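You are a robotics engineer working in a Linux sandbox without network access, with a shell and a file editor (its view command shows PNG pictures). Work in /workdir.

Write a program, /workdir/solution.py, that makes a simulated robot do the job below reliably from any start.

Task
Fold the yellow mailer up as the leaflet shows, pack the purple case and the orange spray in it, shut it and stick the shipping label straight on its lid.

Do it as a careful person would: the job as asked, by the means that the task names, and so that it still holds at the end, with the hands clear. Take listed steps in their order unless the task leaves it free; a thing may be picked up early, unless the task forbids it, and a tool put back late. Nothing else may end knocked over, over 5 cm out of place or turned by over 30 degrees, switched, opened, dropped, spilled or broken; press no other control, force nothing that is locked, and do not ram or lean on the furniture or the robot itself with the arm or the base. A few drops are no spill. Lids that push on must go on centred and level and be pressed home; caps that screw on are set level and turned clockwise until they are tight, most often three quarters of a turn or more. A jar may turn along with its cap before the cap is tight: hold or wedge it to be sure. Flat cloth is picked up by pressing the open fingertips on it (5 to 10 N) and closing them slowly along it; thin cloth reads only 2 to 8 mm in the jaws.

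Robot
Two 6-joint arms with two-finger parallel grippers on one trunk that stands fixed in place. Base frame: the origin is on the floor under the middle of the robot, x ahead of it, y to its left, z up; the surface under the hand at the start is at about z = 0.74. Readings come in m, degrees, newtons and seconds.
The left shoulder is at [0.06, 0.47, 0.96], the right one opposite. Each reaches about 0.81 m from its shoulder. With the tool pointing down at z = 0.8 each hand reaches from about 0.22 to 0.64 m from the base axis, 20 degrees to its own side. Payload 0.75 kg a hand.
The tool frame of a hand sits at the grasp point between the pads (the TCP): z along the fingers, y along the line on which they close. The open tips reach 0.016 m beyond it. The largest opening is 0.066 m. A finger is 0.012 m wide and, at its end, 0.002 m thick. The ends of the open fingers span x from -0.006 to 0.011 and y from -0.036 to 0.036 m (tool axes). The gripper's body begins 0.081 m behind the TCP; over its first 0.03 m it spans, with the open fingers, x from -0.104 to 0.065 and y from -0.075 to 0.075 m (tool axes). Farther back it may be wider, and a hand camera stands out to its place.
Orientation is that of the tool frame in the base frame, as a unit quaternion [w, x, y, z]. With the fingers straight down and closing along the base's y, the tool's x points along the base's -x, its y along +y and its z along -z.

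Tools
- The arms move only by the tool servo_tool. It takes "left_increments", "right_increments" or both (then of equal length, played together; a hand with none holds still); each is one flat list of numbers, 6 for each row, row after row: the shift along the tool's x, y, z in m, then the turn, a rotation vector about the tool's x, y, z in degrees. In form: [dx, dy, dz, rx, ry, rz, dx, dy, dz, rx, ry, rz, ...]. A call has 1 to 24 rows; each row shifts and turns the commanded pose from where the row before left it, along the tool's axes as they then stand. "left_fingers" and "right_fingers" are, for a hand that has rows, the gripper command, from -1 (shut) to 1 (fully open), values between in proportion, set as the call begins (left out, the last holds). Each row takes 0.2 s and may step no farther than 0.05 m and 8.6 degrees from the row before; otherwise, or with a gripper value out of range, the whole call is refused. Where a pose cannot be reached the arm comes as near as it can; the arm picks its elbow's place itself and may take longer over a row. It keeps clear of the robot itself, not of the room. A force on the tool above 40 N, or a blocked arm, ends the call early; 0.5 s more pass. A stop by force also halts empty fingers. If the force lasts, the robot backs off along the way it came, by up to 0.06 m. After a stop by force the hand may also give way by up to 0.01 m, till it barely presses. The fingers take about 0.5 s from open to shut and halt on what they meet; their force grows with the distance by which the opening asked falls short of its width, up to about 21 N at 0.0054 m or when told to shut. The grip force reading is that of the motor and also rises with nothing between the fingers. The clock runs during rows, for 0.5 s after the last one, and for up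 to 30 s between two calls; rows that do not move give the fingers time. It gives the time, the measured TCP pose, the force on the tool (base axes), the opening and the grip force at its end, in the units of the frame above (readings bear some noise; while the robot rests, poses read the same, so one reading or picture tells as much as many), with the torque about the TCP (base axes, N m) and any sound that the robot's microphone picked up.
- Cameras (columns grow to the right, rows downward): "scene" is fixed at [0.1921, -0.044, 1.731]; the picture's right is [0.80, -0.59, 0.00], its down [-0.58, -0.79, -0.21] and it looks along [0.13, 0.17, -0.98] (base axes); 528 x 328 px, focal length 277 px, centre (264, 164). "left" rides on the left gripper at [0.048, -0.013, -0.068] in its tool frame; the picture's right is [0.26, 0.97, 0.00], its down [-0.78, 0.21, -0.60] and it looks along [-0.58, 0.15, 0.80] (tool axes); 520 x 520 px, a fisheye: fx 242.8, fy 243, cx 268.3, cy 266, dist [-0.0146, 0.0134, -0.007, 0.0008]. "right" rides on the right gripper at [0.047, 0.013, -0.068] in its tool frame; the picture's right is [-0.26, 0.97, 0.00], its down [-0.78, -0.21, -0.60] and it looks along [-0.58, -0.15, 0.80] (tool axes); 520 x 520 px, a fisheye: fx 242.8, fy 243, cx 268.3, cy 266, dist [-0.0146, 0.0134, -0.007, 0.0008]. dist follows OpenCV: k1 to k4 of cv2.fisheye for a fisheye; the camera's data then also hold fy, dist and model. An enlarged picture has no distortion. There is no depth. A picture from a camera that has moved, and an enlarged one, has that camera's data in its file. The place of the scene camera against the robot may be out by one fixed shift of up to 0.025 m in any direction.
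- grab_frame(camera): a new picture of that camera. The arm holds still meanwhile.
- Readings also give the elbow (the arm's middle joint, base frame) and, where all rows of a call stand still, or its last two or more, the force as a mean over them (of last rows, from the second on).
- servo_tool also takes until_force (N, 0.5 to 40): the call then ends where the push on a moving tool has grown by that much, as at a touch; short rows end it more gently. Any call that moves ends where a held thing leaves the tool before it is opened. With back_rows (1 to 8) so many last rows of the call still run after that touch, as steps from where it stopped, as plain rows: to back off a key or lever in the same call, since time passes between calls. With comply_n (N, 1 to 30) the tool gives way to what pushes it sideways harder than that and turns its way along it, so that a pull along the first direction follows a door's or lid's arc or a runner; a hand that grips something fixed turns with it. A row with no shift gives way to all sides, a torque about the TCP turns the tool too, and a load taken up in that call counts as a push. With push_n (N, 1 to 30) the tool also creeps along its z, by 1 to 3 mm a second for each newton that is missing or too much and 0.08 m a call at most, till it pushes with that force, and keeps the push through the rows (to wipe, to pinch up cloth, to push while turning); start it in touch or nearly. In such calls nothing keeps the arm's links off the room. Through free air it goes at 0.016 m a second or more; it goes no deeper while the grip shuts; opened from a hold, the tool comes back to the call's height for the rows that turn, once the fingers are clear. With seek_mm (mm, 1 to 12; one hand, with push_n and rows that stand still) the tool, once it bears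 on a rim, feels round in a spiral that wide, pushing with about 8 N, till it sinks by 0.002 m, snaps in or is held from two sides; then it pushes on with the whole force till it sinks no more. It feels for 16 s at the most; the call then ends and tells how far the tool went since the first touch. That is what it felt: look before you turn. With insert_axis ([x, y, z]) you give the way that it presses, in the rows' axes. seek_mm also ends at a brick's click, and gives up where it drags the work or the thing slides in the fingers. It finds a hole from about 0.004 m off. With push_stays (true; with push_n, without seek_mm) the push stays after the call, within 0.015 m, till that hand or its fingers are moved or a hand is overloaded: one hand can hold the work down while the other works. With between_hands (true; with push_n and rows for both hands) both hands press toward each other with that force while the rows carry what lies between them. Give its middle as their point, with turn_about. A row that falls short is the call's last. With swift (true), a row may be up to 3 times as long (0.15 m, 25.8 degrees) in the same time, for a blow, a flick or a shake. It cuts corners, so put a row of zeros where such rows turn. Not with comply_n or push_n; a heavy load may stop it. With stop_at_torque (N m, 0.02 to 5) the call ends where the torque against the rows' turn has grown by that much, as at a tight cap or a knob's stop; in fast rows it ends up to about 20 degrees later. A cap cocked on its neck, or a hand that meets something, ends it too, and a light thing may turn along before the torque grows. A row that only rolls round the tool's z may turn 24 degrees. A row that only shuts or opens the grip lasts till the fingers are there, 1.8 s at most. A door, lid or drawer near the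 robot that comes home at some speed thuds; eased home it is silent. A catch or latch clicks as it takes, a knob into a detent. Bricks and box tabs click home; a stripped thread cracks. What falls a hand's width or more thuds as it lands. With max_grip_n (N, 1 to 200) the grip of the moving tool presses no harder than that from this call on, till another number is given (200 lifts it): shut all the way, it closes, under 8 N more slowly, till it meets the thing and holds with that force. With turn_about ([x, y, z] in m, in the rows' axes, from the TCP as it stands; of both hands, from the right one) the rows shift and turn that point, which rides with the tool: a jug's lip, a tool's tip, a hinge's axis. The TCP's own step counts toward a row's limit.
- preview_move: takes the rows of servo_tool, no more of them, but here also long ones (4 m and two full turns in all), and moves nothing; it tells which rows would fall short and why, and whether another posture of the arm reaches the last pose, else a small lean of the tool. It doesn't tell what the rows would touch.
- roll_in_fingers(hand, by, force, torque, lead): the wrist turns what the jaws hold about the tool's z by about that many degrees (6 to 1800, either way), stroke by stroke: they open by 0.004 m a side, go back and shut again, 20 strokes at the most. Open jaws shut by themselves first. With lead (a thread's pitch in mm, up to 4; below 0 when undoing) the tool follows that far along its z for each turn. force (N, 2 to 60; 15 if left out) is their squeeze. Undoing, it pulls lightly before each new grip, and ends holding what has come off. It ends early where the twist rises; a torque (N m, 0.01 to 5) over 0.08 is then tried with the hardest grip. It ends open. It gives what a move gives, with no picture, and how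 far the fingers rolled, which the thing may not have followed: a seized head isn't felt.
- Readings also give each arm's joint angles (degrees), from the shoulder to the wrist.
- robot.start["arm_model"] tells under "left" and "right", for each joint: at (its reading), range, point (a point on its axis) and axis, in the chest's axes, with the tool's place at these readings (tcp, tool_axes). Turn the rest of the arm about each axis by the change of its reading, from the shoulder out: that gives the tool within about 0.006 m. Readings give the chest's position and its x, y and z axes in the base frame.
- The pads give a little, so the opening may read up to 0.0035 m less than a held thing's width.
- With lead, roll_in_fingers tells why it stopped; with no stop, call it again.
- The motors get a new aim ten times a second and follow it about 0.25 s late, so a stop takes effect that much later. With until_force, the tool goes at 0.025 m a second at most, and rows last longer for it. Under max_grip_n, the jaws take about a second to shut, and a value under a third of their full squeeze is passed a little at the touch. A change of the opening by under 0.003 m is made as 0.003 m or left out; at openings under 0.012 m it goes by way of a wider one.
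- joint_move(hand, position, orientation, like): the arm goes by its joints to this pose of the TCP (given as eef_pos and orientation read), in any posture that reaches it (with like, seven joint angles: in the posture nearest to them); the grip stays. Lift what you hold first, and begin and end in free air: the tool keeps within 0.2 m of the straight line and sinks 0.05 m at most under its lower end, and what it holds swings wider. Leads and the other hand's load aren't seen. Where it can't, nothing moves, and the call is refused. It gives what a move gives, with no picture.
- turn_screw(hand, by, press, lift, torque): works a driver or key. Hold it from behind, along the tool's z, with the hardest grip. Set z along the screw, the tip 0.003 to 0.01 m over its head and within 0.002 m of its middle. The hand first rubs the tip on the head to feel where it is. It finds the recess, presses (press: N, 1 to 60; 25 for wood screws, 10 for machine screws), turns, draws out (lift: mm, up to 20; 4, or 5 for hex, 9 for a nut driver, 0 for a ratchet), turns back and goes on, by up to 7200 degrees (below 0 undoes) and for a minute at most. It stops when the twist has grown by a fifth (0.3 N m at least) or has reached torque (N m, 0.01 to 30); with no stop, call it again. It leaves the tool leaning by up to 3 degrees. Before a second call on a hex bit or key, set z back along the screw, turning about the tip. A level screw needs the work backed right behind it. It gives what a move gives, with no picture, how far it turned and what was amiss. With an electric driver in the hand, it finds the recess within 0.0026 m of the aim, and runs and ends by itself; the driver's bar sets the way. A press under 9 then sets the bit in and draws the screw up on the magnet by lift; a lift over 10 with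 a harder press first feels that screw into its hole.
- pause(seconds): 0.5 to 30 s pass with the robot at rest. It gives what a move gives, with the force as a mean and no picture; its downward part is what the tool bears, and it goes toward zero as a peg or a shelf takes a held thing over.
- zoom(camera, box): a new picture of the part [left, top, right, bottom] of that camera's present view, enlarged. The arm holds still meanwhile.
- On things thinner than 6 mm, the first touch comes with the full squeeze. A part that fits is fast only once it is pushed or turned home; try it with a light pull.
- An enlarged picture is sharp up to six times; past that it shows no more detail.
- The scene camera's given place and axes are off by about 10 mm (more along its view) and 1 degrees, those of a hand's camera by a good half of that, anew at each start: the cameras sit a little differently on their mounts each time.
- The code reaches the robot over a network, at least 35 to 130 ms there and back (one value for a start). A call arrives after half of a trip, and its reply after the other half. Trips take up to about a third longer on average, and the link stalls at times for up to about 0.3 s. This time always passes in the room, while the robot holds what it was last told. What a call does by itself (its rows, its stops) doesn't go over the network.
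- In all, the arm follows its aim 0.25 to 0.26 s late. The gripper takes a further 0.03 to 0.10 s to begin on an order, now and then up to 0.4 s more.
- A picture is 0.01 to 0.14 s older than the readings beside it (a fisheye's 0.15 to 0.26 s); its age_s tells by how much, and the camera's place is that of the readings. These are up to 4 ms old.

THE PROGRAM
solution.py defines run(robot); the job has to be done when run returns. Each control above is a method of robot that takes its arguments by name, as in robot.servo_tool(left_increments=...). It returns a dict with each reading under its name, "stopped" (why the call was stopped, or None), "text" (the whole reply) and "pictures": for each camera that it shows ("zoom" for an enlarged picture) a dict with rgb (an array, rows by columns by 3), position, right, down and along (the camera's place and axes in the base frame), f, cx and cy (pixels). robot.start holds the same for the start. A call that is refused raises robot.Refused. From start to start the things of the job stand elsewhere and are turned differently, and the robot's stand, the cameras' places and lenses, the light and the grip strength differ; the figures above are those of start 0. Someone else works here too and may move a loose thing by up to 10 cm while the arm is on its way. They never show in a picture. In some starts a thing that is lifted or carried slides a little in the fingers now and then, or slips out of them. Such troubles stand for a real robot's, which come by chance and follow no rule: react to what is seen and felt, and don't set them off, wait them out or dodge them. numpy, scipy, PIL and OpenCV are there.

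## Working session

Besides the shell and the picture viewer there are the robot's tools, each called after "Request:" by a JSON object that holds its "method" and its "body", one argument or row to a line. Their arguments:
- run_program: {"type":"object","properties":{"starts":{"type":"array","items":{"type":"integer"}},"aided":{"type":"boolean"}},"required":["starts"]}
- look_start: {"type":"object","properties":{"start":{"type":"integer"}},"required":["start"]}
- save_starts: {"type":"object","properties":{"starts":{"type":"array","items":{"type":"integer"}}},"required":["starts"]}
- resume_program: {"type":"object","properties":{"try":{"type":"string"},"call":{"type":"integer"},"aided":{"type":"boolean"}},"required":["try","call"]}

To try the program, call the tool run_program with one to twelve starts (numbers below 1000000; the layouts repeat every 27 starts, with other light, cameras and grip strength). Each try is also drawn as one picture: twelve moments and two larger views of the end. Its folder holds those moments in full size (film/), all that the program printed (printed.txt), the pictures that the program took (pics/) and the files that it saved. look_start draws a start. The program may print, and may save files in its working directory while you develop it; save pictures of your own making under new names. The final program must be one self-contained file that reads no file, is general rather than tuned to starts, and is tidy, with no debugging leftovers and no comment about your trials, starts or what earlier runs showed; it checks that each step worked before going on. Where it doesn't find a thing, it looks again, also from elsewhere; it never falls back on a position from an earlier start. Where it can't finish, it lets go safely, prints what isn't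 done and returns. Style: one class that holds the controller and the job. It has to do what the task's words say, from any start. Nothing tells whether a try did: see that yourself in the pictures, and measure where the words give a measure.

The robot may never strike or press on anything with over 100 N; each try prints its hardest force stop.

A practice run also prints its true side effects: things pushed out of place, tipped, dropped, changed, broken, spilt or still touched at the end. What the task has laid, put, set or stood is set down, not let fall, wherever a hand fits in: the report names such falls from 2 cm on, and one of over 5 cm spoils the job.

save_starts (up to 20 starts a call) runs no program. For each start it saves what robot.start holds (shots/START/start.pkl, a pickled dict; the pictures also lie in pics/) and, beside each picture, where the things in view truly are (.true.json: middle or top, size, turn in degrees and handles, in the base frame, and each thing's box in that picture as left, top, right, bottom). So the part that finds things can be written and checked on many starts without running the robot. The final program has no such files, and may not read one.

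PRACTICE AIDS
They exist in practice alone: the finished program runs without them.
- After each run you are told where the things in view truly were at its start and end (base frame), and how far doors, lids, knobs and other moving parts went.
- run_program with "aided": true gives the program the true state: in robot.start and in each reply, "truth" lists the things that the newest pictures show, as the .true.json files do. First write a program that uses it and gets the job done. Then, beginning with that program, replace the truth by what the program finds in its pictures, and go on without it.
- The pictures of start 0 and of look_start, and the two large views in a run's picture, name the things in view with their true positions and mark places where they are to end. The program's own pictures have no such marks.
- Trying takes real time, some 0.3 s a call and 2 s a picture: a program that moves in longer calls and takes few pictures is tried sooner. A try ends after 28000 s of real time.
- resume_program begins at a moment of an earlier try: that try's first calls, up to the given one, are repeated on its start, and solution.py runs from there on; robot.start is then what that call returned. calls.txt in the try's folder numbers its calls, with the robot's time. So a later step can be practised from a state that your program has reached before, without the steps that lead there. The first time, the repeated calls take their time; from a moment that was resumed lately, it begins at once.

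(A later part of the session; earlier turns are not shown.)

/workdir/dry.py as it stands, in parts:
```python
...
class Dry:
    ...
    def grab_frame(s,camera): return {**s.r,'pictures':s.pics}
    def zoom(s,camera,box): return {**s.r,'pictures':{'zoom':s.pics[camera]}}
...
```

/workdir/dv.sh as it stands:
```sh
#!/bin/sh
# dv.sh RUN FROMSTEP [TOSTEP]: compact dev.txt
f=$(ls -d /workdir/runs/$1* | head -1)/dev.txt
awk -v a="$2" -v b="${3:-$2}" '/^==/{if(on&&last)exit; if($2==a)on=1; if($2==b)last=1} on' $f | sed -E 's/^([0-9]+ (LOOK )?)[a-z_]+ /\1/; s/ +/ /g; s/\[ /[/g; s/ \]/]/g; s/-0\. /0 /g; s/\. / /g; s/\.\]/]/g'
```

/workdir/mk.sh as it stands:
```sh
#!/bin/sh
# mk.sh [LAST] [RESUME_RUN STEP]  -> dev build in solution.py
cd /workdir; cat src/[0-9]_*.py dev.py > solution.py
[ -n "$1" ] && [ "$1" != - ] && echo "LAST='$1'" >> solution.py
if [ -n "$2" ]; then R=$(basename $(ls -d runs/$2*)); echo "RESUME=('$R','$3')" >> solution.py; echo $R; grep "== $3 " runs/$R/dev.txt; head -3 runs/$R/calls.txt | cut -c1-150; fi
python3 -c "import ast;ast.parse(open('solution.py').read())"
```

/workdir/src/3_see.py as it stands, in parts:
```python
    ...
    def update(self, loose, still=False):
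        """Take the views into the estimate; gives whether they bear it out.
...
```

Request:
{"method": "run_program", "body": {
  "starts": [1088,1090,1093,1096,1101,1105],
  "aided": false
}}

```text
start 1088: the program ran to its end; ended at 985 s after 520 calls; force stops 0; side effects: none; picture: runs/089_start1088/film.png
truly, at the start (base frame, m): yellow mailer middle [0.3, 0.176, 0.749], turned -90.0 degrees; purple case middle [0.331, 0.505, 0.759], turned 106.0 degrees; yellow mailer inside top [0.304, 0.176, 0.751], turned -90.0 degrees; orange spray middle [0.537, 0.471, 0.765], turned 31.0 degrees; shipping label middle [0.41, -0.136, 0.823], turned -90.0 degrees; yellow mailer right outer wall middle [0.3, 0.056, 0.749], turned to 0.0 degrees (shut 90.0, open 0.0); yellow mailer right wall top middle [0.3, 0.021, 0.749], turned to -0.0 degrees (shut 90.0, open 0.0); yellow mailer right inner wall middle [0.3, -0.013, 0.749], turned to -0.0 degrees (shut 90.0, open 0.0); yellow mailer right front ear middle [0.211, 0.065, 0.749], turned to -0.0 degrees (shut 90.0, open 0.0); yellow mailer right back ear middle [0.389, 0.065, 0.749], turned to 0.0 degrees (shut 90.0, open 0.0); yellow mailer front wall middle [0.21, 0.176, 0.749], turned to 0.0 degrees (shut 90.0, open 0.0); yellow mailer back wall middle [0.391, 0.176, 0.749], turned to -0.0 degrees (shut 90.0, open 0.0); packing board middle [0.392, 0.176, 0.744], turned -90.0 degrees; yellow mailer left inner wall middle [0.3, 0.365, 0.749], turned to -0.0 degrees (shut 90.0, open 0.0); yellow mailer right lid wing middle [0.48, 0.076, 0.749], turned to 0.0 degrees (shut 90.0, open 0.0); yellow mailer left wall top middle [0.3, 0.331, 0.749], turned to -0.0 degrees (shut 90.0,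 open 0.0)
truly, at the end (base frame, m): yellow mailer inside top [0.395, 0.087, 0.751], turned -90.0 degrees; shipping label middle [0.392, 0.067, 0.812], turned -89.0 degrees; yellow mailer right wall top middle [0.392, 0.002, 0.812], turned to 92.0 degrees (shut 90.0, open 0.0); yellow mailer left wall top middle [0.391, 0.172, 0.813], turned to 87.9 degrees (shut 90.0, open 0.0); yellow mailer right outer wall middle [0.392, -0.001, 0.781], turned to 89.6 degrees (shut 90.0, open 0.0); yellow mailer right lid wing middle [0.393, 0.012, 0.787], turned to 94.8 degrees (shut 90.0, open 0.0); yellow mailer right inner wall middle [0.392, 0.006, 0.781], turned to 87.4 degrees (shut 90.0, open 0.0); yellow mailer left outer wall middle [0.391, 0.176, 0.781], turned to 89.6 degrees (shut 90.0, open 0.0); yellow mailer left lid wing middle [0.392, 0.162, 0.787], turned to 94.6 degrees (shut 90.0, open 0.0); yellow mailer left inner wall middle [0.391, 0.168, 0.782], turned to 91.5 degrees (shut 90.0, open 0.0); yellow mailer lid middle [0.392, 0.087, 0.81], turned to 91.5 degrees (shut 90.0, open 0.0); label feeder middle [0.455, -0.136, 0.785], turned -90.0 degrees; yellow mailer front wall middle [0.332, 0.087, 0.781], turned to 89.4 degrees (shut 90.0, open 0.0); yellow mailer tuck flap middle [0.335, 0.087, 0.78], turned to 88.1 degrees (shut 90.0, open 0.0); packing board middle [0.394, 0.175, 0.744], turned -90.0 degrees; yellow mailer back wall middle [0.45, 0.087, 0.781], turned to 90.8 degrees (shut 90.0, open 0.0)
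truly, parts that move: yellow mailer right outer wall turns from 90 (shut) to 0 (open) degrees: 0 at the start, -0.1 to 90.5 on the way, 89.6 at the end; yellow mailer right wall top turns from 90 (shut) to 0 (open) degrees: -0 at the start, -0 to 99.4 on the way, 92 at the end; yellow mailer right inner wall turns from 90 (shut) to 0 (open) degrees: -0 at the start, -0 to 110.5 on the way, 87.4 at the end; yellow mailer right front ear turns from 90 (shut) to 0 (open) degrees: -0 at the start, -67.7 to 146 on the way, 89.5 at the end; yellow mailer right back ear turns from 90 (shut) to 0 (open) degrees: 0 at the start, -27.8 to 144.3 on the way, 89.5 at the end; yellow mailer front wall turns from 90 (shut) to 0 (open) degrees: 0 at the start, 0 to 159.4 on the way, 89.4 at the end; yellow mailer back wall turns from 90 (shut) to 0 (open) degrees: -0 at the start, -0 to 147.8 on the way, 90.8 at the end; yellow mailer left inner wall turns from 90 (shut) to 0 (open) degrees: -0 at the start, -0 to 111.1 on the way, 91.5 at the end
The mailer is folded, packed, shut and labelled.

start 1090: the program ran to its end; ended at 642 s after 312 calls; force stops 2, the hardest at 54 N; side effects: none; picture: runs/089_start1090/film.png
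truly, at the start (base frame, m): yellow mailer middle [0.35, 0.126, 0.749], turned -90.0 degrees; purple case middle [0.416, 0.429, 0.759], turned 64.0 degrees; yellow mailer inside top [0.354, 0.126, 0.751], turned -90.0 degrees; orange spray middle [0.572, 0.485, 0.765], turned 80.0 degrees; shipping label middle [0.46, -0.186, 0.823], turned -90.0 degrees; yellow mailer right front ear middle [0.261, 0.015, 0.749], turned to -0.0 degrees (shut 90.0, open 0.0); yellow mailer right outer wall middle [0.35, 0.006, 0.749], turned to 0.0 degrees (shut 90.0, open 0.0); yellow mailer right wall top middle [0.35, -0.029, 0.749], turned to -0.0 degrees (shut 90.0, open 0.0); yellow mailer right inner wall middle [0.35, -0.063, 0.749], turned to -0.0 degrees (shut 90.0, open 0.0); yellow mailer front wall middle [0.26, 0.126, 0.749], turned to 0.0 degrees (shut 90.0, open 0.0); yellow mailer right back ear middle [0.439, 0.015, 0.749], turned to 0.0 degrees (shut 90.0, open 0.0); yellow mailer back wall middle [0.441, 0.126, 0.749], turned to -0.0 degrees (shut 90.0, open 0.0); packing board middle [0.442, 0.126, 0.744], turned -90.0 degrees; yellow mailer left inner wall middle [0.35, 0.315, 0.749], turned to -0.0 degrees (shut 90.0, open 0.0); yellow mailer left wall top middle [0.35, 0.281, 0.749], turned to -0.0 degrees (shut 90.0, open 0.0); yellow mailer left front ear middle [0.261, 0.237, 0.749], turned to -0.0 degrees (shut 90.0, open 0.0)
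truly, at the end (base frame, m): yellow mailer middle [0.393, 0.087, 0.749], turned -102.0 degrees; purple case middle [0.416, 0.429, 0.759], turned 64.0 degrees; yellow mailer inside top [0.397, 0.086, 0.751], turned -102.0 degrees; orange spray middle [0.573, 0.485, 0.765], turned 80.0 degrees; shipping label middle [0.46, -0.186, 0.823], turned -90.0 degrees; yellow mailer left inner wall middle [0.428, 0.253, 0.794], turned to 9.4 degrees (shut 90.0, open 0.0); yellow mailer right lid wing middle [0.525, -0.044, 0.815], turned to -1.2 degrees (shut 90.0, open 0.0); yellow mailer right back ear middle [0.448, -0.039, 0.772], turned to -1.1 degrees (shut 90.0, open 0.0); yellow mailer right front ear middle [0.306, -0.008, 0.779], turned to -11.8 degrees (shut 90.0, open 0.0); yellow mailer right wall top middle [0.362, -0.065, 0.75], turned to 0.2 degrees (shut 90.0, open 0.0); yellow mailer right outer wall middle [0.369, -0.031, 0.749], turned to 0.0 degrees (shut 90.0, open 0.0); yellow mailer right inner wall middle [0.354, -0.098, 0.75], turned to -0.0 degrees (shut 90.0, open 0.0); yellow mailer left wall top middle [0.425, 0.236, 0.765], turned to 38.5 degrees (shut 90.0, open 0.0); label feeder middle [0.503, -0.186, 0.785], turned -90.0 degrees; yellow mailer lid middle [0.545, 0.055, 0.816], turned to -28.8 degrees (shut 90.0, open 0.0); yellow mailer left front ear middle [0.378, 0.18, 0.781], turned to 82.6 degrees (shut 90.0, open 0.0)
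truly, parts that move: yellow mailer right front ear turns from 90 (shut) to 0 (open) degrees: -0 at the start, -69.8 to 0.1 on the way, -11.8 at the end; yellow mailer right outer wall turns from 90 (shut) to 0 (open) degrees: 0 at the start, -0.1 to 1.2 on the way, 0 at the end; yellow mailer right wall top turns from 90 (shut) to 0 (open) degrees: -0 at the start, -0 to 0.6 on the way, 0.2 at the end; yellow mailer right inner wall turns from 90 (shut) to 0 (open) degrees: -0 at the start, -0 to -0 on the way, -0 at the end; yellow mailer front wall turns from 90 (shut) to 0 (open) degrees: 0 at the start, 0 to 160 on the way, 87 at the end; yellow mailer right back ear turns from 90 (shut) to 0 (open) degrees: 0 at the start, -26.7 to 3.3 on the way, -1.1 at the end; yellow mailer back wall turns from 90 (shut) to 0 (open) degrees: -0 at the start, -0 to 147.3 on the way, 48.3 at the end; yellow mailer left inner wall turns from 90 (shut) to 0 (open) degrees: -0 at the start, -0 to 20.6 on the way, 9.4 at the end
Trouble in 'close left side': stopped in row 9 (left hand): the force on the tool passed its limit at 40 N (the readings are from after the stop); the commanded pose is now the measured one.
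Trouble in 'close left side': stopped in row 5 (left hand): the force on the tool passed its limit at 54 N (the readings are from after the stop); the commanded pose is now the measured one.
Trouble in 'close left side': the back wall's ear is not in the fingers.
Not done: close left side, fold right ears, close right side, set tray, pack case, pack spray, fold tuck, fold left wing, fold right wing, shut lid, stick label

start 1093: the program ran to its end; ended at 990 s after 523 calls; force stops 0; side effects: none; picture: runs/089_start1093/film.png
truly, at the start (base frame, m): yellow mailer middle [0.25, 0.076, 0.749], turned -90.0 degrees; purple case middle [0.445, 0.456, 0.759], turned -8.0 degrees; yellow mailer inside top [0.254, 0.076, 0.751], turned -90.0 degrees; orange spray middle [0.489, 0.349, 0.765], turned -96.0 degrees; shipping label middle [0.36, -0.236, 0.823], turned -90.0 degrees; yellow mailer right back ear middle [0.339, -0.035, 0.749], turned to 0.0 degrees (shut 90.0, open 0.0); yellow mailer right lid wing middle [0.43, -0.024, 0.749], turned to 0.0 degrees (shut 90.0, open 0.0); yellow mailer back wall middle [0.341, 0.076, 0.749], turned to -0.0 degrees (shut 90.0, open 0.0); yellow mailer right outer wall middle [0.25, -0.044, 0.749], turned to -0.0 degrees (shut 90.0, open 0.0); packing board middle [0.342, 0.076, 0.744], turned -90.0 degrees; yellow mailer right wall top middle [0.25, -0.079, 0.749], turned to 0.0 degrees (shut 90.0, open 0.0); yellow mailer lid middle [0.429, 0.076, 0.749], turned to 0.0 degrees (shut 90.0, open 0.0); yellow mailer right inner wall middle [0.25, -0.113, 0.749], turned to 0.0 degrees (shut 90.0, open 0.0); label feeder middle [0.403, -0.236, 0.785], turned -90.0 degrees; yellow mailer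 tuck flap middle [0.515, 0.076, 0.749], turned to 0.0 degrees (shut 90.0, open 0.0); yellow mailer right front ear middle [0.161, -0.035, 0.749], turned to -0.0 degrees (shut 90.0, open 0.0)
truly, at the end (base frame, m): yellow mailer inside top [0.406, 0.081, 0.751], turned -91.0 degrees; shipping label middle [0.403, 0.059, 0.812], turned -91.0 degrees; yellow mailer right wall top middle [0.4, -0.004, 0.813], turned to 82.7 degrees (shut 90.0, open 0.0); yellow mailer left wall top middle [0.403, 0.166, 0.813], turned to 85.5 degrees (shut 90.0, open 0.0); yellow mailer right outer wall middle [0.4, -0.007, 0.781], turned to 89.6 degrees (shut 90.0, open 0.0); yellow mailer right lid wing middle [0.401, 0.006, 0.787], turned to 94.2 degrees (shut 90.0, open 0.0); yellow mailer left outer wall middle [0.403, 0.17, 0.781], turned to 89.6 degrees (shut 90.0, open 0.0); yellow mailer right inner wall middle [0.4, 0.0, 0.782], turned to 96.6 degrees (shut 90.0, open 0.0); yellow mailer left lid wing middle [0.404, 0.156, 0.787], turned to 95.2 degrees (shut 90.0, open 0.0); yellow mailer left inner wall middle [0.403, 0.162, 0.782], turned to 93.8 degrees (shut 90.0, open 0.0); yellow mailer lid middle [0.402, 0.081, 0.81], turned to 91.5 degrees (shut 90.0, open 0.0); yellow mailer front wall middle [0.342, 0.082, 0.781], turned to 89.6 degrees (shut 90.0, open 0.0); yellow mailer tuck flap middle [0.346, 0.082, 0.78], turned to 88.1 degrees (shut 90.0, open 0.0); label feeder middle [0.405, -0.236, 0.785], turned -90.0 degrees; packing board middle [0.344, 0.076, 0.744], turned -90.0 degrees; yellow mailer back wall middle [0.46, 0.08, 0.781], turned to 90.8 degrees (shut 90.0, open 0.0)
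truly, parts that move: yellow mailer right back ear turns from 90 (shut) to 0 (open) degrees: 0 at the start, -26.4 to 145.1 on the way, 89.5 at the end; yellow mailer right lid wing turns from 90 (shut) to 0 (open) degrees: 0 at the start, -3.9 to 159.2 on the way, 94.2 at the end; yellow mailer back wall turns from 90 (shut) to 0 (open) degrees: -0 at the start, -0 to 147.2 on the way, 90.8 at the end; yellow mailer right outer wall turns from 90 (shut) to 0 (open) degrees: -0 at the start, -0.1 to 90.4 on the way, 89.6 at the end; yellow mailer right wall top turns from 90 (shut) to 0 (open) degrees: 0 at the start, 0 to 99.6 on the way, 82.7 at the end; yellow mailer lid turns from 90 (shut) to 0 (open) degrees: 0 at the start, -54.6 to 91.5 on the way, 91.5 at the end; yellow mailer right inner wall turns from 90 (shut) to 0 (open) degrees: 0 at the start, 0 to 109.7 on the way, 96.6 at the end; yellow mailer tuck flap turns from 90 (shut) to 0 (open) degrees: 0 at the start, -4.1 to 109.3 on the way, 88.1 at the end
The mailer is folded, packed, shut and labelled.

start 1096: the program ran to its end; ended at 989 s after 520 calls; force stops 0; side effects: none; picture: runs/089_start1096/film.png
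truly, at the start (base frame, m): yellow mailer middle [0.3, 0.076, 0.749], turned -90.0 degrees; purple case middle [0.408, 0.438, 0.759], turned -70.0 degrees; yellow mailer inside top [0.304, 0.076, 0.751], turned -90.0 degrees; orange spray middle [0.537, 0.373, 0.765], turned 25.0 degrees; shipping label middle [0.41, -0.236, 0.823], turned -90.0 degrees; yellow mailer right outer wall middle [0.3, -0.044, 0.749], turned to 0.0 degrees (shut 90.0, open 0.0); yellow mailer right wall top middle [0.3, -0.079, 0.749], turned to -0.0 degrees (shut 90.0, open 0.0); yellow mailer right front ear middle [0.211, -0.035, 0.749], turned to -0.0 degrees (shut 90.0, open 0.0); yellow mailer right back ear middle [0.389, -0.035, 0.749], turned to 0.0 degrees (shut 90.0, open 0.0); yellow mailer right inner wall middle [0.3, -0.113, 0.749], turned to -0.0 degrees (shut 90.0, open 0.0); yellow mailer front wall middle [0.21, 0.076, 0.749], turned to 0.0 degrees (shut 90.0, open 0.0); yellow mailer back wall middle [0.391, 0.076, 0.749], turned to -0.0 degrees (shut 90.0, open 0.0); packing board middle [0.392, 0.076, 0.744], turned -90.0 degrees; yellow mailer right lid wing middle [0.48, -0.024, 0.749], turned to 0.0 degrees (shut 90.0, open 0.0); yellow mailer left outer wall middle [0.3, 0.196, 0.749], turned to 0.0 degrees (shut 90.0, open 0.0); yellow mailer lid middle [0.479, 0.076, 0.749], turned to 0.0 degrees (shut 90.0, open 0.0)
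truly, at the end (base frame, m): yellow mailer inside top [0.405, 0.089, 0.751], turned -88.0 degrees; shipping label middle [0.403, 0.068, 0.812], turned -87.0 degrees; yellow mailer right wall top middle [0.404, 0.004, 0.813], turned to 83.1 degrees (shut 90.0, open 0.0); yellow mailer left wall top middle [0.399, 0.174, 0.813], turned to 81.8 degrees (shut 90.0, open 0.0); yellow mailer right outer wall middle [0.404, 0.001, 0.781], turned to 89.6 degrees (shut 90.0, open 0.0); yellow mailer right lid wing middle [0.405, 0.014, 0.787], turned to 94.2 degrees (shut 90.0, open 0.0); yellow mailer right inner wall middle [0.404, 0.008, 0.782], turned to 96.2 degrees (shut 90.0, open 0.0); yellow mailer left outer wall middle [0.399, 0.178, 0.781], turned to 89.6 degrees (shut 90.0, open 0.0); yellow mailer left lid wing middle [0.4, 0.165, 0.787], turned to 92.9 degrees (shut 90.0, open 0.0); yellow mailer left inner wall middle [0.399, 0.171, 0.782], turned to 97.5 degrees (shut 90.0, open 0.0); yellow mailer lid middle [0.402, 0.089, 0.81], turned to 91.5 degrees (shut 90.0, open 0.0); yellow mailer front wall middle [0.342, 0.088, 0.781], turned to 89.5 degrees (shut 90.0, open 0.0); yellow mailer tuck flap middle [0.345, 0.088, 0.78], turned to 88.1 degrees (shut 90.0, open 0.0); packing board middle [0.394, 0.076, 0.744], turned -90.0 degrees; label feeder middle [0.455, -0.236, 0.785], turned -90.0 degrees; yellow mailer back wall middle [0.46, 0.091, 0.781], turned to 90.8 degrees (shut 90.0, open 0.0)
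truly, parts that move: yellow mailer right outer wall turns from 90 (shut) to 0 (open) degrees: 0 at the start, -0.1 to 90.5 on the way, 89.6 at the end; yellow mailer right wall top turns from 90 (shut) to 0 (open) degrees: -0 at the start, -0 to 99.7 on the way, 83.1 at the end; yellow mailer right front ear turns from 90 (shut) to 0 (open) degrees: -0 at the start, -59.8 to 143.5 on the way, 89.5 at the end; yellow mailer right back ear turns from 90 (shut) to 0 (open) degrees: 0 at the start, -26.8 to 145.5 on the way, 89.5 at the end; yellow mailer right inner wall turns from 90 (shut) to 0 (open) degrees: -0 at the start, -0 to 108.9 on the way, 96.2 at the end; yellow mailer front wall turns from 90 (shut) to 0 (open) degrees: 0 at the start, 0 to 156.9 on the way, 89.5 at the end; yellow mailer back wall turns from 90 (shut) to 0 (open) degrees: -0 at the start, -0 to 147.3 on the way, 90.8 at the end; yellow mailer right lid wing turns from 90 (shut) to 0 (open) degrees: 0 at the start, -3.8 to 158.7 on the way, 94.2 at the end
The mailer is folded, packed, shut and labelled.

start 1101: the program ran to its end; ended at 1045 s after 530 calls; force stops 0; side effects: none; picture: runs/089_start1101/film.png
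truly, at the start (base frame, m): yellow mailer middle [0.25, 0.176, 0.749], turned -90.0 degrees; purple case middle [0.341, 0.502, 0.759], turned -169.0 degrees; yellow mailer inside top [0.254, 0.176, 0.751], turned -90.0 degrees; orange spray middle [0.489, 0.449, 0.765], turned -96.0 degrees; shipping label middle [0.36, -0.136, 0.823], turned -90.0 degrees; yellow mailer right wall top middle [0.25, 0.021, 0.749], turned to -0.0 degrees (shut 90.0, open 0.0); yellow mailer right inner wall middle [0.25, -0.013, 0.749], turned to -0.0 degrees (shut 90.0, open 0.0); yellow mailer right outer wall middle [0.25, 0.056, 0.749], turned to 0.0 degrees (shut 90.0, open 0.0); yellow mailer right back ear middle [0.339, 0.065, 0.749], turned to 0.0 degrees (shut 90.0, open 0.0); yellow mailer right front ear middle [0.161, 0.065, 0.749], turned to -0.0 degrees (shut 90.0, open 0.0); yellow mailer right lid wing middle [0.43, 0.076, 0.749], turned to 0.0 degrees (shut 90.0, open 0.0); label feeder middle [0.403, -0.136, 0.785], turned -90.0 degrees; yellow mailer back wall middle [0.341, 0.176, 0.749], turned to -0.0 degrees (shut 90.0, open 0.0); packing board middle [0.342, 0.176, 0.744], turned -90.0 degrees; yellow mailer left inner wall middle [0.25, 0.365, 0.749], turned to -0.0 degrees (shut 90.0, open 0.0); yellow mailer front wall middle [0.16, 0.176, 0.749], turned to 0.0 degrees (shut 90.0, open 0.0)
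truly, at the end (base frame, m): yellow mailer middle [0.391, 0.095, 0.749], turned -88.0 degrees; yellow mailer inside top [0.395, 0.095, 0.751], turned -88.0 degrees; shipping label middle [0.394, 0.075, 0.812], turned -88.0 degrees; yellow mailer right wall top middle [0.394, 0.01, 0.813], turned to 81.8 degrees (shut 90.0, open 0.0); yellow mailer left wall top middle [0.388, 0.18, 0.813], turned to 89.8 degrees (shut 90.0, open 0.0); label feeder middle [0.404, -0.136, 0.785], turned -90.0 degrees; yellow mailer right outer wall middle [0.394, 0.006, 0.781], turned to 89.6 degrees (shut 90.0, open 0.0); yellow mailer right lid wing middle [0.395, 0.019, 0.787], turned to 93.0 degrees (shut 90.0, open 0.0); yellow mailer right inner wall middle [0.394, 0.014, 0.782], turned to 97.5 degrees (shut 90.0, open 0.0); yellow mailer left outer wall middle [0.388, 0.183, 0.781], turned to 89.6 degrees (shut 90.0, open 0.0); yellow mailer left lid wing middle [0.389, 0.171, 0.787], turned to 92.5 degrees (shut 90.0, open 0.0); yellow mailer left inner wall middle [0.388, 0.176, 0.782], turned to 89.6 degrees (shut 90.0, open 0.0); yellow mailer lid middle [0.392, 0.095, 0.81], turned to 91.5 degrees (shut 90.0, open 0.0); yellow mailer front wall middle [0.332, 0.093, 0.781], turned to 89.4 degrees (shut 90.0, open 0.0); yellow mailer tuck flap middle [0.335, 0.093, 0.78], turned to 88.1 degrees (shut 90.0, open 0.0); packing board middle [0.343, 0.176, 0.744], turned -90.0 degrees
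truly, parts that move: yellow mailer right wall top turns from 90 (shut) to 0 (open) degrees: -0 at the start, -0 to 99.7 on the way, 81.8 at the end; yellow mailer right inner wall turns from 90 (shut) to 0 (open) degrees: -0 at the start, -0 to 110.1 on the way, 97.5 at the end; yellow mailer right outer wall turns from 90 (shut) to 0 (open) degrees: 0 at the start, -0.1 to 90.5 on the way, 89.6 at the end; yellow mailer right back ear turns from 90 (shut) to 0 (open) degrees: 0 at the start, -27 to 140.4 on the way, 89.5 at the end; yellow mailer right front ear turns from 90 (shut) to 0 (open) degrees: -0 at the start, -73.7 to 143.7 on the way, 89.5 at the end; yellow mailer right lid wing turns from 90 (shut) to 0 (open) degrees: 0 at the start, -4.1 to 159.9 on the way, 93 at the end; yellow mailer back wall turns from 90 (shut) to 0 (open) degrees: -0 at the start, -0 to 147.4 on the way, 90.8 at the end; yellow mailer left inner wall turns from 90 (shut) to 0 (open) degrees: -0 at the start, -0 to 110.6 on the way, 89.6 at the end
The mailer is folded, packed, shut and labelled.

start 1105: the program ran to its end; ended at 1085 s after 574 calls; force stops 0; side effects: none; picture: runs/089_start1105/film.png
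truly, at the start (base frame, m): yellow mailer middle [0.35, 0.126, 0.749], turned -90.0 degrees; purple case middle [0.366, 0.393, 0.759], turned -88.0 degrees; yellow mailer inside top [0.354, 0.126, 0.751], turned -90.0 degrees; orange spray middle [0.589, 0.398, 0.765], turned -96.0 degrees; shipping label middle [0.46, -0.186, 0.823], turned -90.0 degrees; yellow mailer right outer wall middle [0.35, 0.006, 0.749], turned to 0.0 degrees (shut 90.0, open 0.0); yellow mailer right wall top middle [0.35, -0.029, 0.749], turned to -0.0 degrees (shut 90.0, open 0.0); yellow mailer right inner wall middle [0.35, -0.063, 0.749], turned to -0.0 degrees (shut 90.0, open 0.0); yellow mailer right back ear middle [0.439, 0.015, 0.749], turned to 0.0 degrees (shut 90.0, open 0.0); yellow mailer right front ear middle [0.261, 0.015, 0.749], turned to -0.0 degrees (shut 90.0, open 0.0); yellow mailer back wall middle [0.441, 0.126, 0.749], turned to -0.0 degrees (shut 90.0, open 0.0); yellow mailer front wall middle [0.26, 0.126, 0.749], turned to 0.0 degrees (shut 90.0, open 0.0); packing board middle [0.442, 0.126, 0.744], turned -90.0 degrees; yellow mailer right lid wing middle [0.53, 0.026, 0.749], turned to 0.0 degrees (shut 90.0, open 0.0); yellow mailer left inner wall middle [0.35, 0.315, 0.749], turned to -0.0 degrees (shut 90.0, open 0.0); label feeder middle [0.503, -0.186, 0.785], turned -90.0 degrees
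truly, at the end (base frame, m): yellow mailer inside top [0.399, 0.085, 0.751], turned -87.0 degrees; shipping label middle [0.397, 0.063, 0.812], turned -86.0 degrees; yellow mailer right wall top middle [0.399, 0.0, 0.813], turned to 83.0 degrees (shut 90.0, open 0.0); yellow mailer left wall top middle [0.39, 0.17, 0.813], turned to 89.5 degrees (shut 90.0, open 0.0); yellow mailer right outer wall middle [0.399, -0.004, 0.781], turned to 89.6 degrees (shut 90.0, open 0.0); yellow mailer right lid wing middle [0.399, 0.01, 0.787], turned to 95.2 degrees (shut 90.0, open 0.0); yellow mailer right inner wall middle [0.399, 0.004, 0.782], turned to 96.3 degrees (shut 90.0, open 0.0); yellow mailer left outer wall middle [0.39, 0.173, 0.781], turned to 89.6 degrees (shut 90.0, open 0.0); yellow mailer left lid wing middle [0.392, 0.161, 0.787], turned to 93.3 degrees (shut 90.0, open 0.0); yellow mailer left inner wall middle [0.391, 0.166, 0.782], turned to 89.8 degrees (shut 90.0, open 0.0); yellow mailer lid middle [0.395, 0.085, 0.81], turned to 91.5 degrees (shut 90.0, open 0.0); yellow mailer front wall middle [0.336, 0.082, 0.781], turned to 89.5 degrees (shut 90.0, open 0.0); yellow mailer tuck flap middle [0.339, 0.082, 0.78], turned to 88.1 degrees (shut 90.0, open 0.0); label feeder middle [0.504, -0.186, 0.785], turned -90.0 degrees; packing board middle [0.443, 0.126, 0.744], turned -90.0 degrees; yellow mailer back wall middle [0.453, 0.088, 0.781], turned to 90.8 degrees (shut 90.0, open 0.0)
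truly, parts that move: yellow mailer right outer wall turns from 90 (shut) to 0 (open) degrees: 0 at the start, -0.1 to 90.5 on the way, 89.6 at the end; yellow mailer right wall top turns from 90 (shut) to 0 (open) degrees: -0 at the start, -0 to 99.7 on the way, 83 at the end; yellow mailer right inner wall turns from 90 (shut) to 0 (open) degrees: -0 at the start, -0 to 105.7 on the way, 96.3 at the end; yellow mailer right back ear turns from 90 (shut) to 0 (open) degrees: 0 at the start, -25.7 to 141.2 on the way, 89.5 at the end; yellow mailer right front ear turns from 90 (shut) to 0 (open) degrees: -0 at the start, -72 to 140.7 on the way, 89.5 at the end; yellow mailer back wall turns from 90 (shut) to 0 (open) degrees: -0 at the start, -0 to 147 on the way, 90.8 at the end; yellow mailer front wall turns from 90 (shut) to 0 (open) degrees: 0 at the start, 0 to 160.7 on the way, 89.5 at the end; yellow mailer right lid wing turns from 90 (shut) to 0 (open) degrees: 0 at the start, -2.5 to 161.7 on the way, 95.2 at the end
Trouble in 'fold right wing': the wing does not stay folded in.
Trouble in 'fold right wing': the wing does not stay folded in.
The mailer is folded, packed, shut and labelled.
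```

View /workdir/runs/089_start1090/film.png

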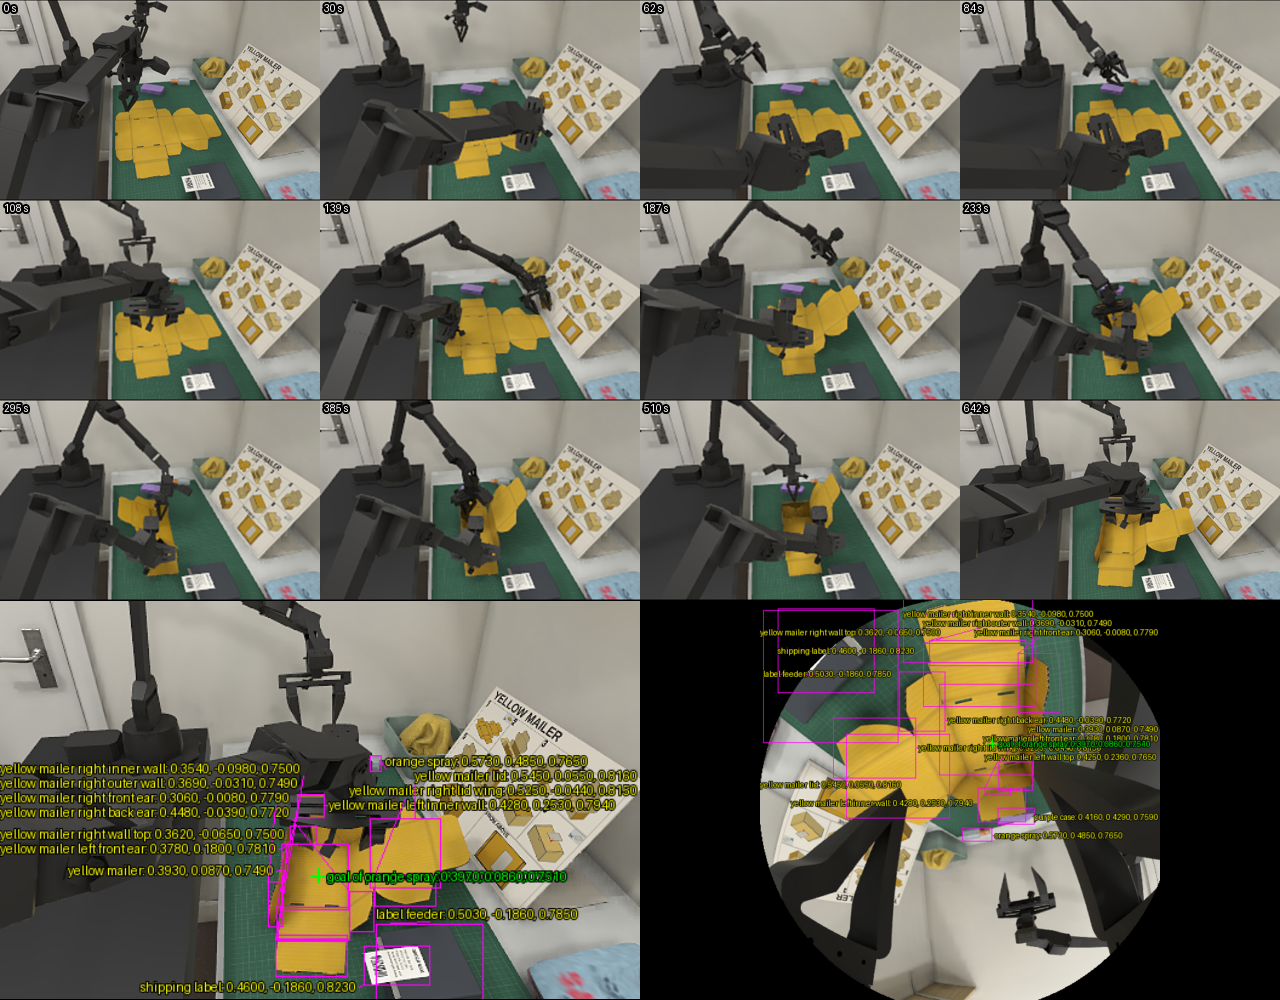

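```bash
cd /workdir && ls runs/089_start1090 runs/089_start1090/film | tr '\n' ' '; ls runs/089_start1090/pics | tail -24 | tr '\n' ' '; sed -n '225,275p' runs/089_start1090/calls.txt | cut -c1-60 | tr '\n' ';'
```

```text
runs/089_start1090: calls.txt film film.png pics printed.txt solution.py  runs/089_start1090/film: 00_0s.png 01_30s.png 02_62s.png 03_84s.png 04_108s.png 05_139s.png 06_187s.png 07_233s.png 08_295s.png 09_385s.png 10_510s.png 11_642s.png 258_zoom.json 258_zoom.png 259_left.json 259_left.png 260_right.json 260_right.png 271_zoom.json 271_zoom.png 272_left.json 272_left.png 273_right.json 273_right.png 313_zoom.json 313_zoom.png 314_left.json 314_left.png 315_right.json 315_right.png 332_zoom.json 332_zoom.png 333_left.json 333_left.png 334_right.json 334_right.png 225 460.9 s servo_tool;226 463.0 s servo_tool;227 464.8 s servo_tool;228 465.8 s servo_tool;229 467.8 s servo_tool;230 467.9 s zoom;231 468.0 s grab_frame;232 468.1 s grab_frame;233 471.0 s servo_tool;234 472.8 s servo_tool;235 476.7 s servo_tool;236 478.3 s servo_tool;237 482.3 s servo_tool;238 483.7 s servo_tool;239 484.9 s servo_tool;240 486.2 s servo_tool;241 487.0 s servo_tool;242 488.6 s servo_tool;243 490.0 s servo_tool;244 492.2 s servo_tool;245 493.9 s servo_tool;246 495.1 s servo_tool;247 496.5 s servo_tool;248 498.9 s servo_tool;249 499.7 s joint_move;250 500.5 s joint_move;251 501.2 s servo_tool;252 505.1 s servo_tool;253 506.1 s servo_tool;254 507.1 s servo_tool;255 508.1 s servo_tool;256 509.1 s servo_tool;257 510.2 s servo_tool;258 515.6 s servo_tool;259 516.8 s servo_tool;260 517.8 s servo_tool;261 519.8 s servo_tool;262 520.5 s servo_tool;263 522.1 s servo_tool;264 523.3 s servo_tool;265 524.9 s servo_tool;266 525.7 s servo_tool;267 527.7 s servo_tool;268 530.2 s servo_tool;269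 532.0 s servo_tool;270 532.1 s zoom;271 532.2 s grab_frame;272 532.3 s grab_frame;273 560.4 s servo_tool;274 562.2 s servo_tool;275 565.8 s servo_tool;
```

```bash
cd /workdir && sh mk.sh - 
```

```text
(no output)
```

Request:
{"method": "run_program", "body": {
  "starts": [1090,1105],
  "aided": true
}}

```text
start 1090: the program ran to its end; ended at 1022 s after 542 calls; force stops 0; side effects: none; picture: runs/090_start1090/film.png
truly, at the start (base frame, m): yellow mailer middle [0.35, 0.126, 0.749], turned -90.0 degrees; purple case middle [0.416, 0.429, 0.759], turned 64.0 degrees; yellow mailer inside top [0.354, 0.126, 0.751], turned -90.0 degrees; orange spray middle [0.572, 0.485, 0.765], turned 80.0 degrees; shipping label middle [0.46, -0.186, 0.823], turned -90.0 degrees; yellow mailer right front ear middle [0.261, 0.015, 0.749], turned to -0.0 degrees (shut 90.0, open 0.0); yellow mailer right outer wall middle [0.35, 0.006, 0.749], turned to 0.0 degrees (shut 90.0, open 0.0); yellow mailer right wall top middle [0.35, -0.029, 0.749], turned to -0.0 degrees (shut 90.0, open 0.0); yellow mailer right inner wall middle [0.35, -0.063, 0.749], turned to -0.0 degrees (shut 90.0, open 0.0); yellow mailer front wall middle [0.26, 0.126, 0.749], turned to 0.0 degrees (shut 90.0, open 0.0); yellow mailer right back ear middle [0.439, 0.015, 0.749], turned to 0.0 degrees (shut 90.0, open 0.0); yellow mailer back wall middle [0.441, 0.126, 0.749], turned to -0.0 degrees (shut 90.0, open 0.0); packing board middle [0.442, 0.126, 0.744], turned -90.0 degrees; yellow mailer left inner wall middle [0.35, 0.315, 0.749], turned to -0.0 degrees (shut 90.0, open 0.0); yellow mailer left wall top middle [0.35, 0.281, 0.749], turned to -0.0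 degrees (shut 90.0, open 0.0); yellow mailer left front ear middle [0.261, 0.237, 0.749], turned to -0.0 degrees (shut 90.0, open 0.0)
truly, at the end (base frame, m): yellow mailer inside top [0.397, 0.089, 0.751], turned -87.0 degrees; shipping label middle [0.395, 0.068, 0.812], turned -87.0 degrees; yellow mailer right wall top middle [0.397, 0.004, 0.813], turned to 82.6 degrees (shut 90.0, open 0.0); yellow mailer left wall top middle [0.389, 0.174, 0.813], turned to 88.5 degrees (shut 90.0, open 0.0); yellow mailer right outer wall middle [0.397, 0.0, 0.781], turned to 89.6 degrees (shut 90.0, open 0.0); yellow mailer right lid wing middle [0.398, 0.015, 0.787], turned to 96.6 degrees (shut 90.0, open 0.0); yellow mailer right inner wall middle [0.397, 0.008, 0.782], turned to 96.7 degrees (shut 90.0, open 0.0); yellow mailer left outer wall middle [0.388, 0.177, 0.781], turned to 89.6 degrees (shut 90.0, open 0.0); yellow mailer left lid wing middle [0.39, 0.164, 0.787], turned to 93.2 degrees (shut 90.0, open 0.0); yellow mailer left inner wall middle [0.389, 0.17, 0.782], turned to 90.9 degrees (shut 90.0, open 0.0); yellow mailer lid middle [0.394, 0.089, 0.81], turned to 91.5 degrees (shut 90.0, open 0.0); yellow mailer front wall middle [0.334, 0.086, 0.781], turned to 89.4 degrees (shut 90.0, open 0.0); yellow mailer tuck flap middle [0.337, 0.086, 0.78], turned to 88.1 degrees (shut 90.0, open 0.0); yellow mailer back wall middle [0.451, 0.092, 0.781], turned to 90.8 degrees (shut 90.0, open 0.0); label feeder middle [0.504, -0.186, 0.785], turned -90.0 degrees; packing board middle [0.443, 0.126, 0.744], turned -90.0 degrees
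truly, parts that move: yellow mailer right front ear turns from 90 (shut) to 0 (open) degrees: -0 at the start, -70.3 to 140.7 on the way, 89.5 at the end; yellow mailer right outer wall turns from 90 (shut) to 0 (open) degrees: 0 at the start, -0.1 to 90.5 on the way, 89.6 at the end; yellow mailer right wall top turns from 90 (shut) to 0 (open) degrees: -0 at the start, -0 to 99.5 on the way, 82.6 at the end; yellow mailer right inner wall turns from 90 (shut) to 0 (open) degrees: -0 at the start, -0 to 109.7 on the way, 96.7 at the end; yellow mailer front wall turns from 90 (shut) to 0 (open) degrees: 0 at the start, 0 to 160.2 on the way, 89.4 at the end; yellow mailer right back ear turns from 90 (shut) to 0 (open) degrees: 0 at the start, -27.8 to 147.5 on the way, 89.5 at the end; yellow mailer back wall turns from 90 (shut) to 0 (open) degrees: -0 at the start, -0 to 148 on the way, 90.8 at the end; yellow mailer left inner wall turns from 90 (shut) to 0 (open) degrees: -0 at the start, -0 to 110.6 on the way, 90.9 at the end
Trouble in 'fold right wing': the wing does not stay folded in.
The mailer is folded, packed, shut and labelled.

start 1105: the program ran to its end; ended at 1023 s after 535 calls; force stops 0; side effects: none; picture: runs/090_start1105/film.png
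truly, at the start (base frame, m): yellow mailer middle [0.35, 0.126, 0.749], turned -90.0 degrees; purple case middle [0.366, 0.393, 0.759], turned -88.0 degrees; yellow mailer inside top [0.354, 0.126, 0.751], turned -90.0 degrees; orange spray middle [0.589, 0.398, 0.765], turned -96.0 degrees; shipping label middle [0.46, -0.186, 0.823], turned -90.0 degrees; yellow mailer right outer wall middle [0.35, 0.006, 0.749], turned to 0.0 degrees (shut 90.0, open 0.0); yellow mailer right wall top middle [0.35, -0.029, 0.749], turned to -0.0 degrees (shut 90.0, open 0.0); yellow mailer right inner wall middle [0.35, -0.063, 0.749], turned to -0.0 degrees (shut 90.0, open 0.0); yellow mailer right back ear middle [0.439, 0.015, 0.749], turned to 0.0 degrees (shut 90.0, open 0.0); yellow mailer right front ear middle [0.261, 0.015, 0.749], turned to -0.0 degrees (shut 90.0, open 0.0); yellow mailer back wall middle [0.441, 0.126, 0.749], turned to -0.0 degrees (shut 90.0, open 0.0); yellow mailer front wall middle [0.26, 0.126, 0.749], turned to 0.0 degrees (shut 90.0, open 0.0); packing board middle [0.442, 0.126, 0.744], turned -90.0 degrees; yellow mailer right lid wing middle [0.53, 0.026, 0.749], turned to 0.0 degrees (shut 90.0, open 0.0); yellow mailer left inner wall middle [0.35, 0.315, 0.749], turned to -0.0 degrees (shut 90.0, open 0.0); label feeder middle [0.503, -0.186, 0.785], turned -90.0 degrees
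truly, at the end (base frame, m): yellow mailer inside top [0.394, 0.088, 0.751], turned -89.0 degrees; shipping label middle [0.392, 0.067, 0.812], turned -89.0 degrees; yellow mailer right wall top middle [0.392, 0.003, 0.813], turned to 81.5 degrees (shut 90.0, open 0.0); yellow mailer left wall top middle [0.388, 0.173, 0.813], turned to 89.4 degrees (shut 90.0, open 0.0); yellow mailer right outer wall middle [0.392, -0.001, 0.781], turned to 89.6 degrees (shut 90.0, open 0.0); yellow mailer right lid wing middle [0.392, 0.013, 0.787], turned to 94.4 degrees (shut 90.0, open 0.0); yellow mailer right inner wall middle [0.392, 0.006, 0.783], turned to 97.8 degrees (shut 90.0, open 0.0); yellow mailer left outer wall middle [0.388, 0.176, 0.781], turned to 89.6 degrees (shut 90.0, open 0.0); yellow mailer left lid wing middle [0.39, 0.163, 0.787], turned to 94.8 degrees (shut 90.0, open 0.0); yellow mailer left inner wall middle [0.388, 0.169, 0.782], turned to 89.9 degrees (shut 90.0, open 0.0); yellow mailer lid middle [0.391, 0.088, 0.81], turned to 91.5 degrees (shut 90.0, open 0.0); yellow mailer front wall middle [0.331, 0.087, 0.781], turned to 89.4 degrees (shut 90.0, open 0.0); yellow mailer tuck flap middle [0.334, 0.087, 0.78], turned to 88.1 degrees (shut 90.0, open 0.0); yellow mailer back wall middle [0.449, 0.089, 0.781], turned to 90.8 degrees (shut 90.0, open 0.0); packing board middle [0.443, 0.126, 0.744], turned -90.0 degrees; label feeder middle [0.504, -0.186, 0.785], turned -90.0 degrees
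truly, parts that move: yellow mailer right outer wall turns from 90 (shut) to 0 (open) degrees: 0 at the start, -0.1 to 90.4 on the way, 89.6 at the end; yellow mailer right wall top turns from 90 (shut) to 0 (open) degrees: -0 at the start, -0 to 99.7 on the way, 81.5 at the end; yellow mailer right inner wall turns from 90 (shut) to 0 (open) degrees: -0 at the start, -0 to 109.6 on the way, 97.8 at the end; yellow mailer right back ear turns from 90 (shut) to 0 (open) degrees: 0 at the start, -23 to 140.6 on the way, 89.5 at the end; yellow mailer right front ear turns from 90 (shut) to 0 (open) degrees: -0 at the start, -71 to 142.7 on the way, 89.5 at the end; yellow mailer back wall turns from 90 (shut) to 0 (open) degrees: -0 at the start, -0 to 146.1 on the way, 90.8 at the end; yellow mailer front wall turns from 90 (shut) to 0 (open) degrees: 0 at the start, 0 to 160.4 on the way, 89.4 at the end; yellow mailer right lid wing turns from 90 (shut) to 0 (open) degrees: 0 at the start, -4 to 160.1 on the way, 94.4 at the end
Trouble in 'fold right wing': the wing does not stay folded in.
The mailer is folded, packed, shut and labelled.
```

```bash
cd /workdir && sh dv.sh 090_start1090 close_left_side | cut -c1-170 | head -18; grep -h "LOOK fold_right_wing\|LOOK fold_left_wing" runs/090*/dev.txt runs/086*/dev.txt | sed -E 's/ +/ /g; s/\[.*\]//; s/ (Lt|Li|Rt|Ri|Lfe|Lbe|Rfe|Rbe|F|B|Lo|Ro)=[-0-9\/]*//g; s/LOOK fold_//' | tr '\n' ';'
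cat > solution.py <<'E'
import numpy as np
def run(robot):
    s=robot.start
    print({k:np.round(s[k],3).tolist() for k in s if any(x in k for x in('eef','force','opening'))})
    T={}
    for r in (robot.grab_frame(camera='left'),robot.grab_frame(camera='right'),robot.zoom(camera='scene',box=[200,60,360,200])): T.update({t['name']:t for t in r['truth']})
    print({k[14:]:t.get('now') for k,t in T.items() if 'now' in t}, T.get('yellow mailer'))
E
```

```text
== close_left_side from call 232
233 r[-12 -58 25] e[0 0 1]f F[-9 -14 4] op15.8 M[0 0.7 0.4] B=81
234 r[-11 -54 5] e[1 4 7] F[-10 -16 10] op15.8 M[0 1.7 0.4]
235 l[-8 245 74] e[-1 0 -1]f F[-10 -3 3] op0.0 M[0 1.7 0.4]
236 l[-7 210 34] e[1 1 0]f F[2 2 5] op0.0 M[1 1.7 0.4]
237 l[-6 84 107] e[2 0 -1] F[-9 6 3] op0.0 M[0 1.7 0.4] Li=6 Lt=7 F=90 Lo=89 Lfe=90 Lbe=89
238 l[-6 66 98] e[2 3 -1] F[-8 9 2] op0.0 M[1 1.7 0.4] Li=13 Lt=25
239 l[-8 71 93] e[0 1 -2] F[10 -5 0] op15.8 M[1 1.7 0.4] Lt=30
240 l[-6 78 94] e[2 0 2] F[12 -5 -2] op32.0 M[1 1.7 0.4] Li=10
241 l[-6 85 92] e[1 0 2] F[10 -6 -2] op47.9 M[1 1.7 0.4]
242 l[-7 74 63] e[0 -2 2] F[1 -1 7] op48.2 M[1 1.7 0.4] Lt=72 Li=14 Lo=87
243 r[-11 -66 91] e[1 1 -1] F[3 5 -6] op15.8 M[1 1.7 0.4]
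244 r[70 -114 82] e[-1 -3 -2] F[-12 -10 3] op59.8 M[3 1.7 3.4] Lt=76 Li=13 Rw=-5
245 r[64 -111 37] e[-1 0 -2]f F[4 2 4] op59.8 M[3 1.7 3.4] Rw=-1
246 r[63 -111 36] e[-1 0 -3] F[-1 -2 5] op1.8 M[1 3.7 0.4] Rbe=3
247 r[58 -110 37] e[1 0 0] F[12 10 -9] op1.8 M[1 3.7 1.4] Lt=77
248 l[-6 67 33] e[1 -1 3] F[-8 8 5] op48.2 M[1 2.7 1.4] tilt1 Li=26 Lt=100 Lo=90 B=91
249 l[-7 72 25] e[0 -1 2] F[-9 7 5] op48.2 M[1 2.7 1.4] tilt1 Li=38
400 left_wing 0.94 0.6s  lid=-26/-26 Lw=56/57;417 left_wing 0.96 0.8s  lid=-29 tuck=54 Lw=96/94;432 right_wing 0.92 0.9s  lid=-28 Rw=52/55;446 right_wing 0.95 0.8s  lid=-29 tuck=54 Rw=85/95;456 right_wing 0.96 9.1s  lid=-29 tuck=54 Lw=95/93 Rw=75/95;463 right_wing 0.92 0.4s  lid=-29 Rw=75/95;477 right_wing 0.95 0.3s  lid=-29 tuck=55 Rw=88/97;400 left_wing 0.91 0.9s  lid=-25/-24 Lw=57/57;414 left_wing 0.95 0.9s  lid=-26 tuck=55 Lw=99/95;429 right_wing 0.92 0.8s  lid=-28 Rw=53/56;443 right_wing 0.95 0.8s  lid=-26 tuck=54 Rw=85/94;453 right_wing 0.95 10.5s  lid=-25 tuck=54 Lw=96/95 Rw=74/94;460 right_wing 0.93 0.3s  lid=-25 Rw=78/94;474 right_wing 0.95 0.3s  lid=-26 tuck=55 Rw=87/95;471 left_wing 0.94 1.1s  lid=-27/-26 Lw=59/57;485 left_wing 0.95 0.8s  lid=-27 tuck=56 Lw=96/94;500 right_wing 0.94 0.9s  lid=-28 Rw=58/56;514 right_wing 0.95 0.9s  lid=-27 tuck=56 Rw=93/96;451 left_wing 0.94 1.1s  lid=-25/-24 Lw=59/57;465 left_wing 0.95 1.8s  lid=-24 tuck=54 Lw=97/95;480 right_wing 0.92 0.9s  lid=-26/-26 Rw=58/56;494 right_wing 0.95 1.0s  lid=-24 tuck=55 Rw=93/96;406 left_wing 0.93 0.8s  lid=-23/-23 Lw=58/57;420 left_wing 0.94 0.7s  lid=-23 tuck=54 Lw=98/96;435 right_wing 0.92 0.9s  lid=-24 Rw=58/56;449 right_wing 0.94 1.0s  lid=-25 tuck=54 Rw=93/94;516 left_wing 0.93 0.7s  lid=-25/-25 Lw=51/57;530 left_wing 0.95 0.6s  lid=-27 tuck=55 Lw=95/93;545 right_wing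 0.94 1.2s  lid=-28/-27 Rw=53/56;559 right_wing 0.95 0.9s  lid=-28 tuck=53 Rw=88/94;428 left_wing 0.92 1.0s  lid=-25 Lw=59/56;442 left_wing 0.94 1.1s  lid=-25 tuck=55 Lw=99/96;457 right_wing 0.93 1.1s  lid=-26 Rw=58/56;474 right_wing 0.93 0.9s  lid=-28 tuck=55 Rw=91/90;
```

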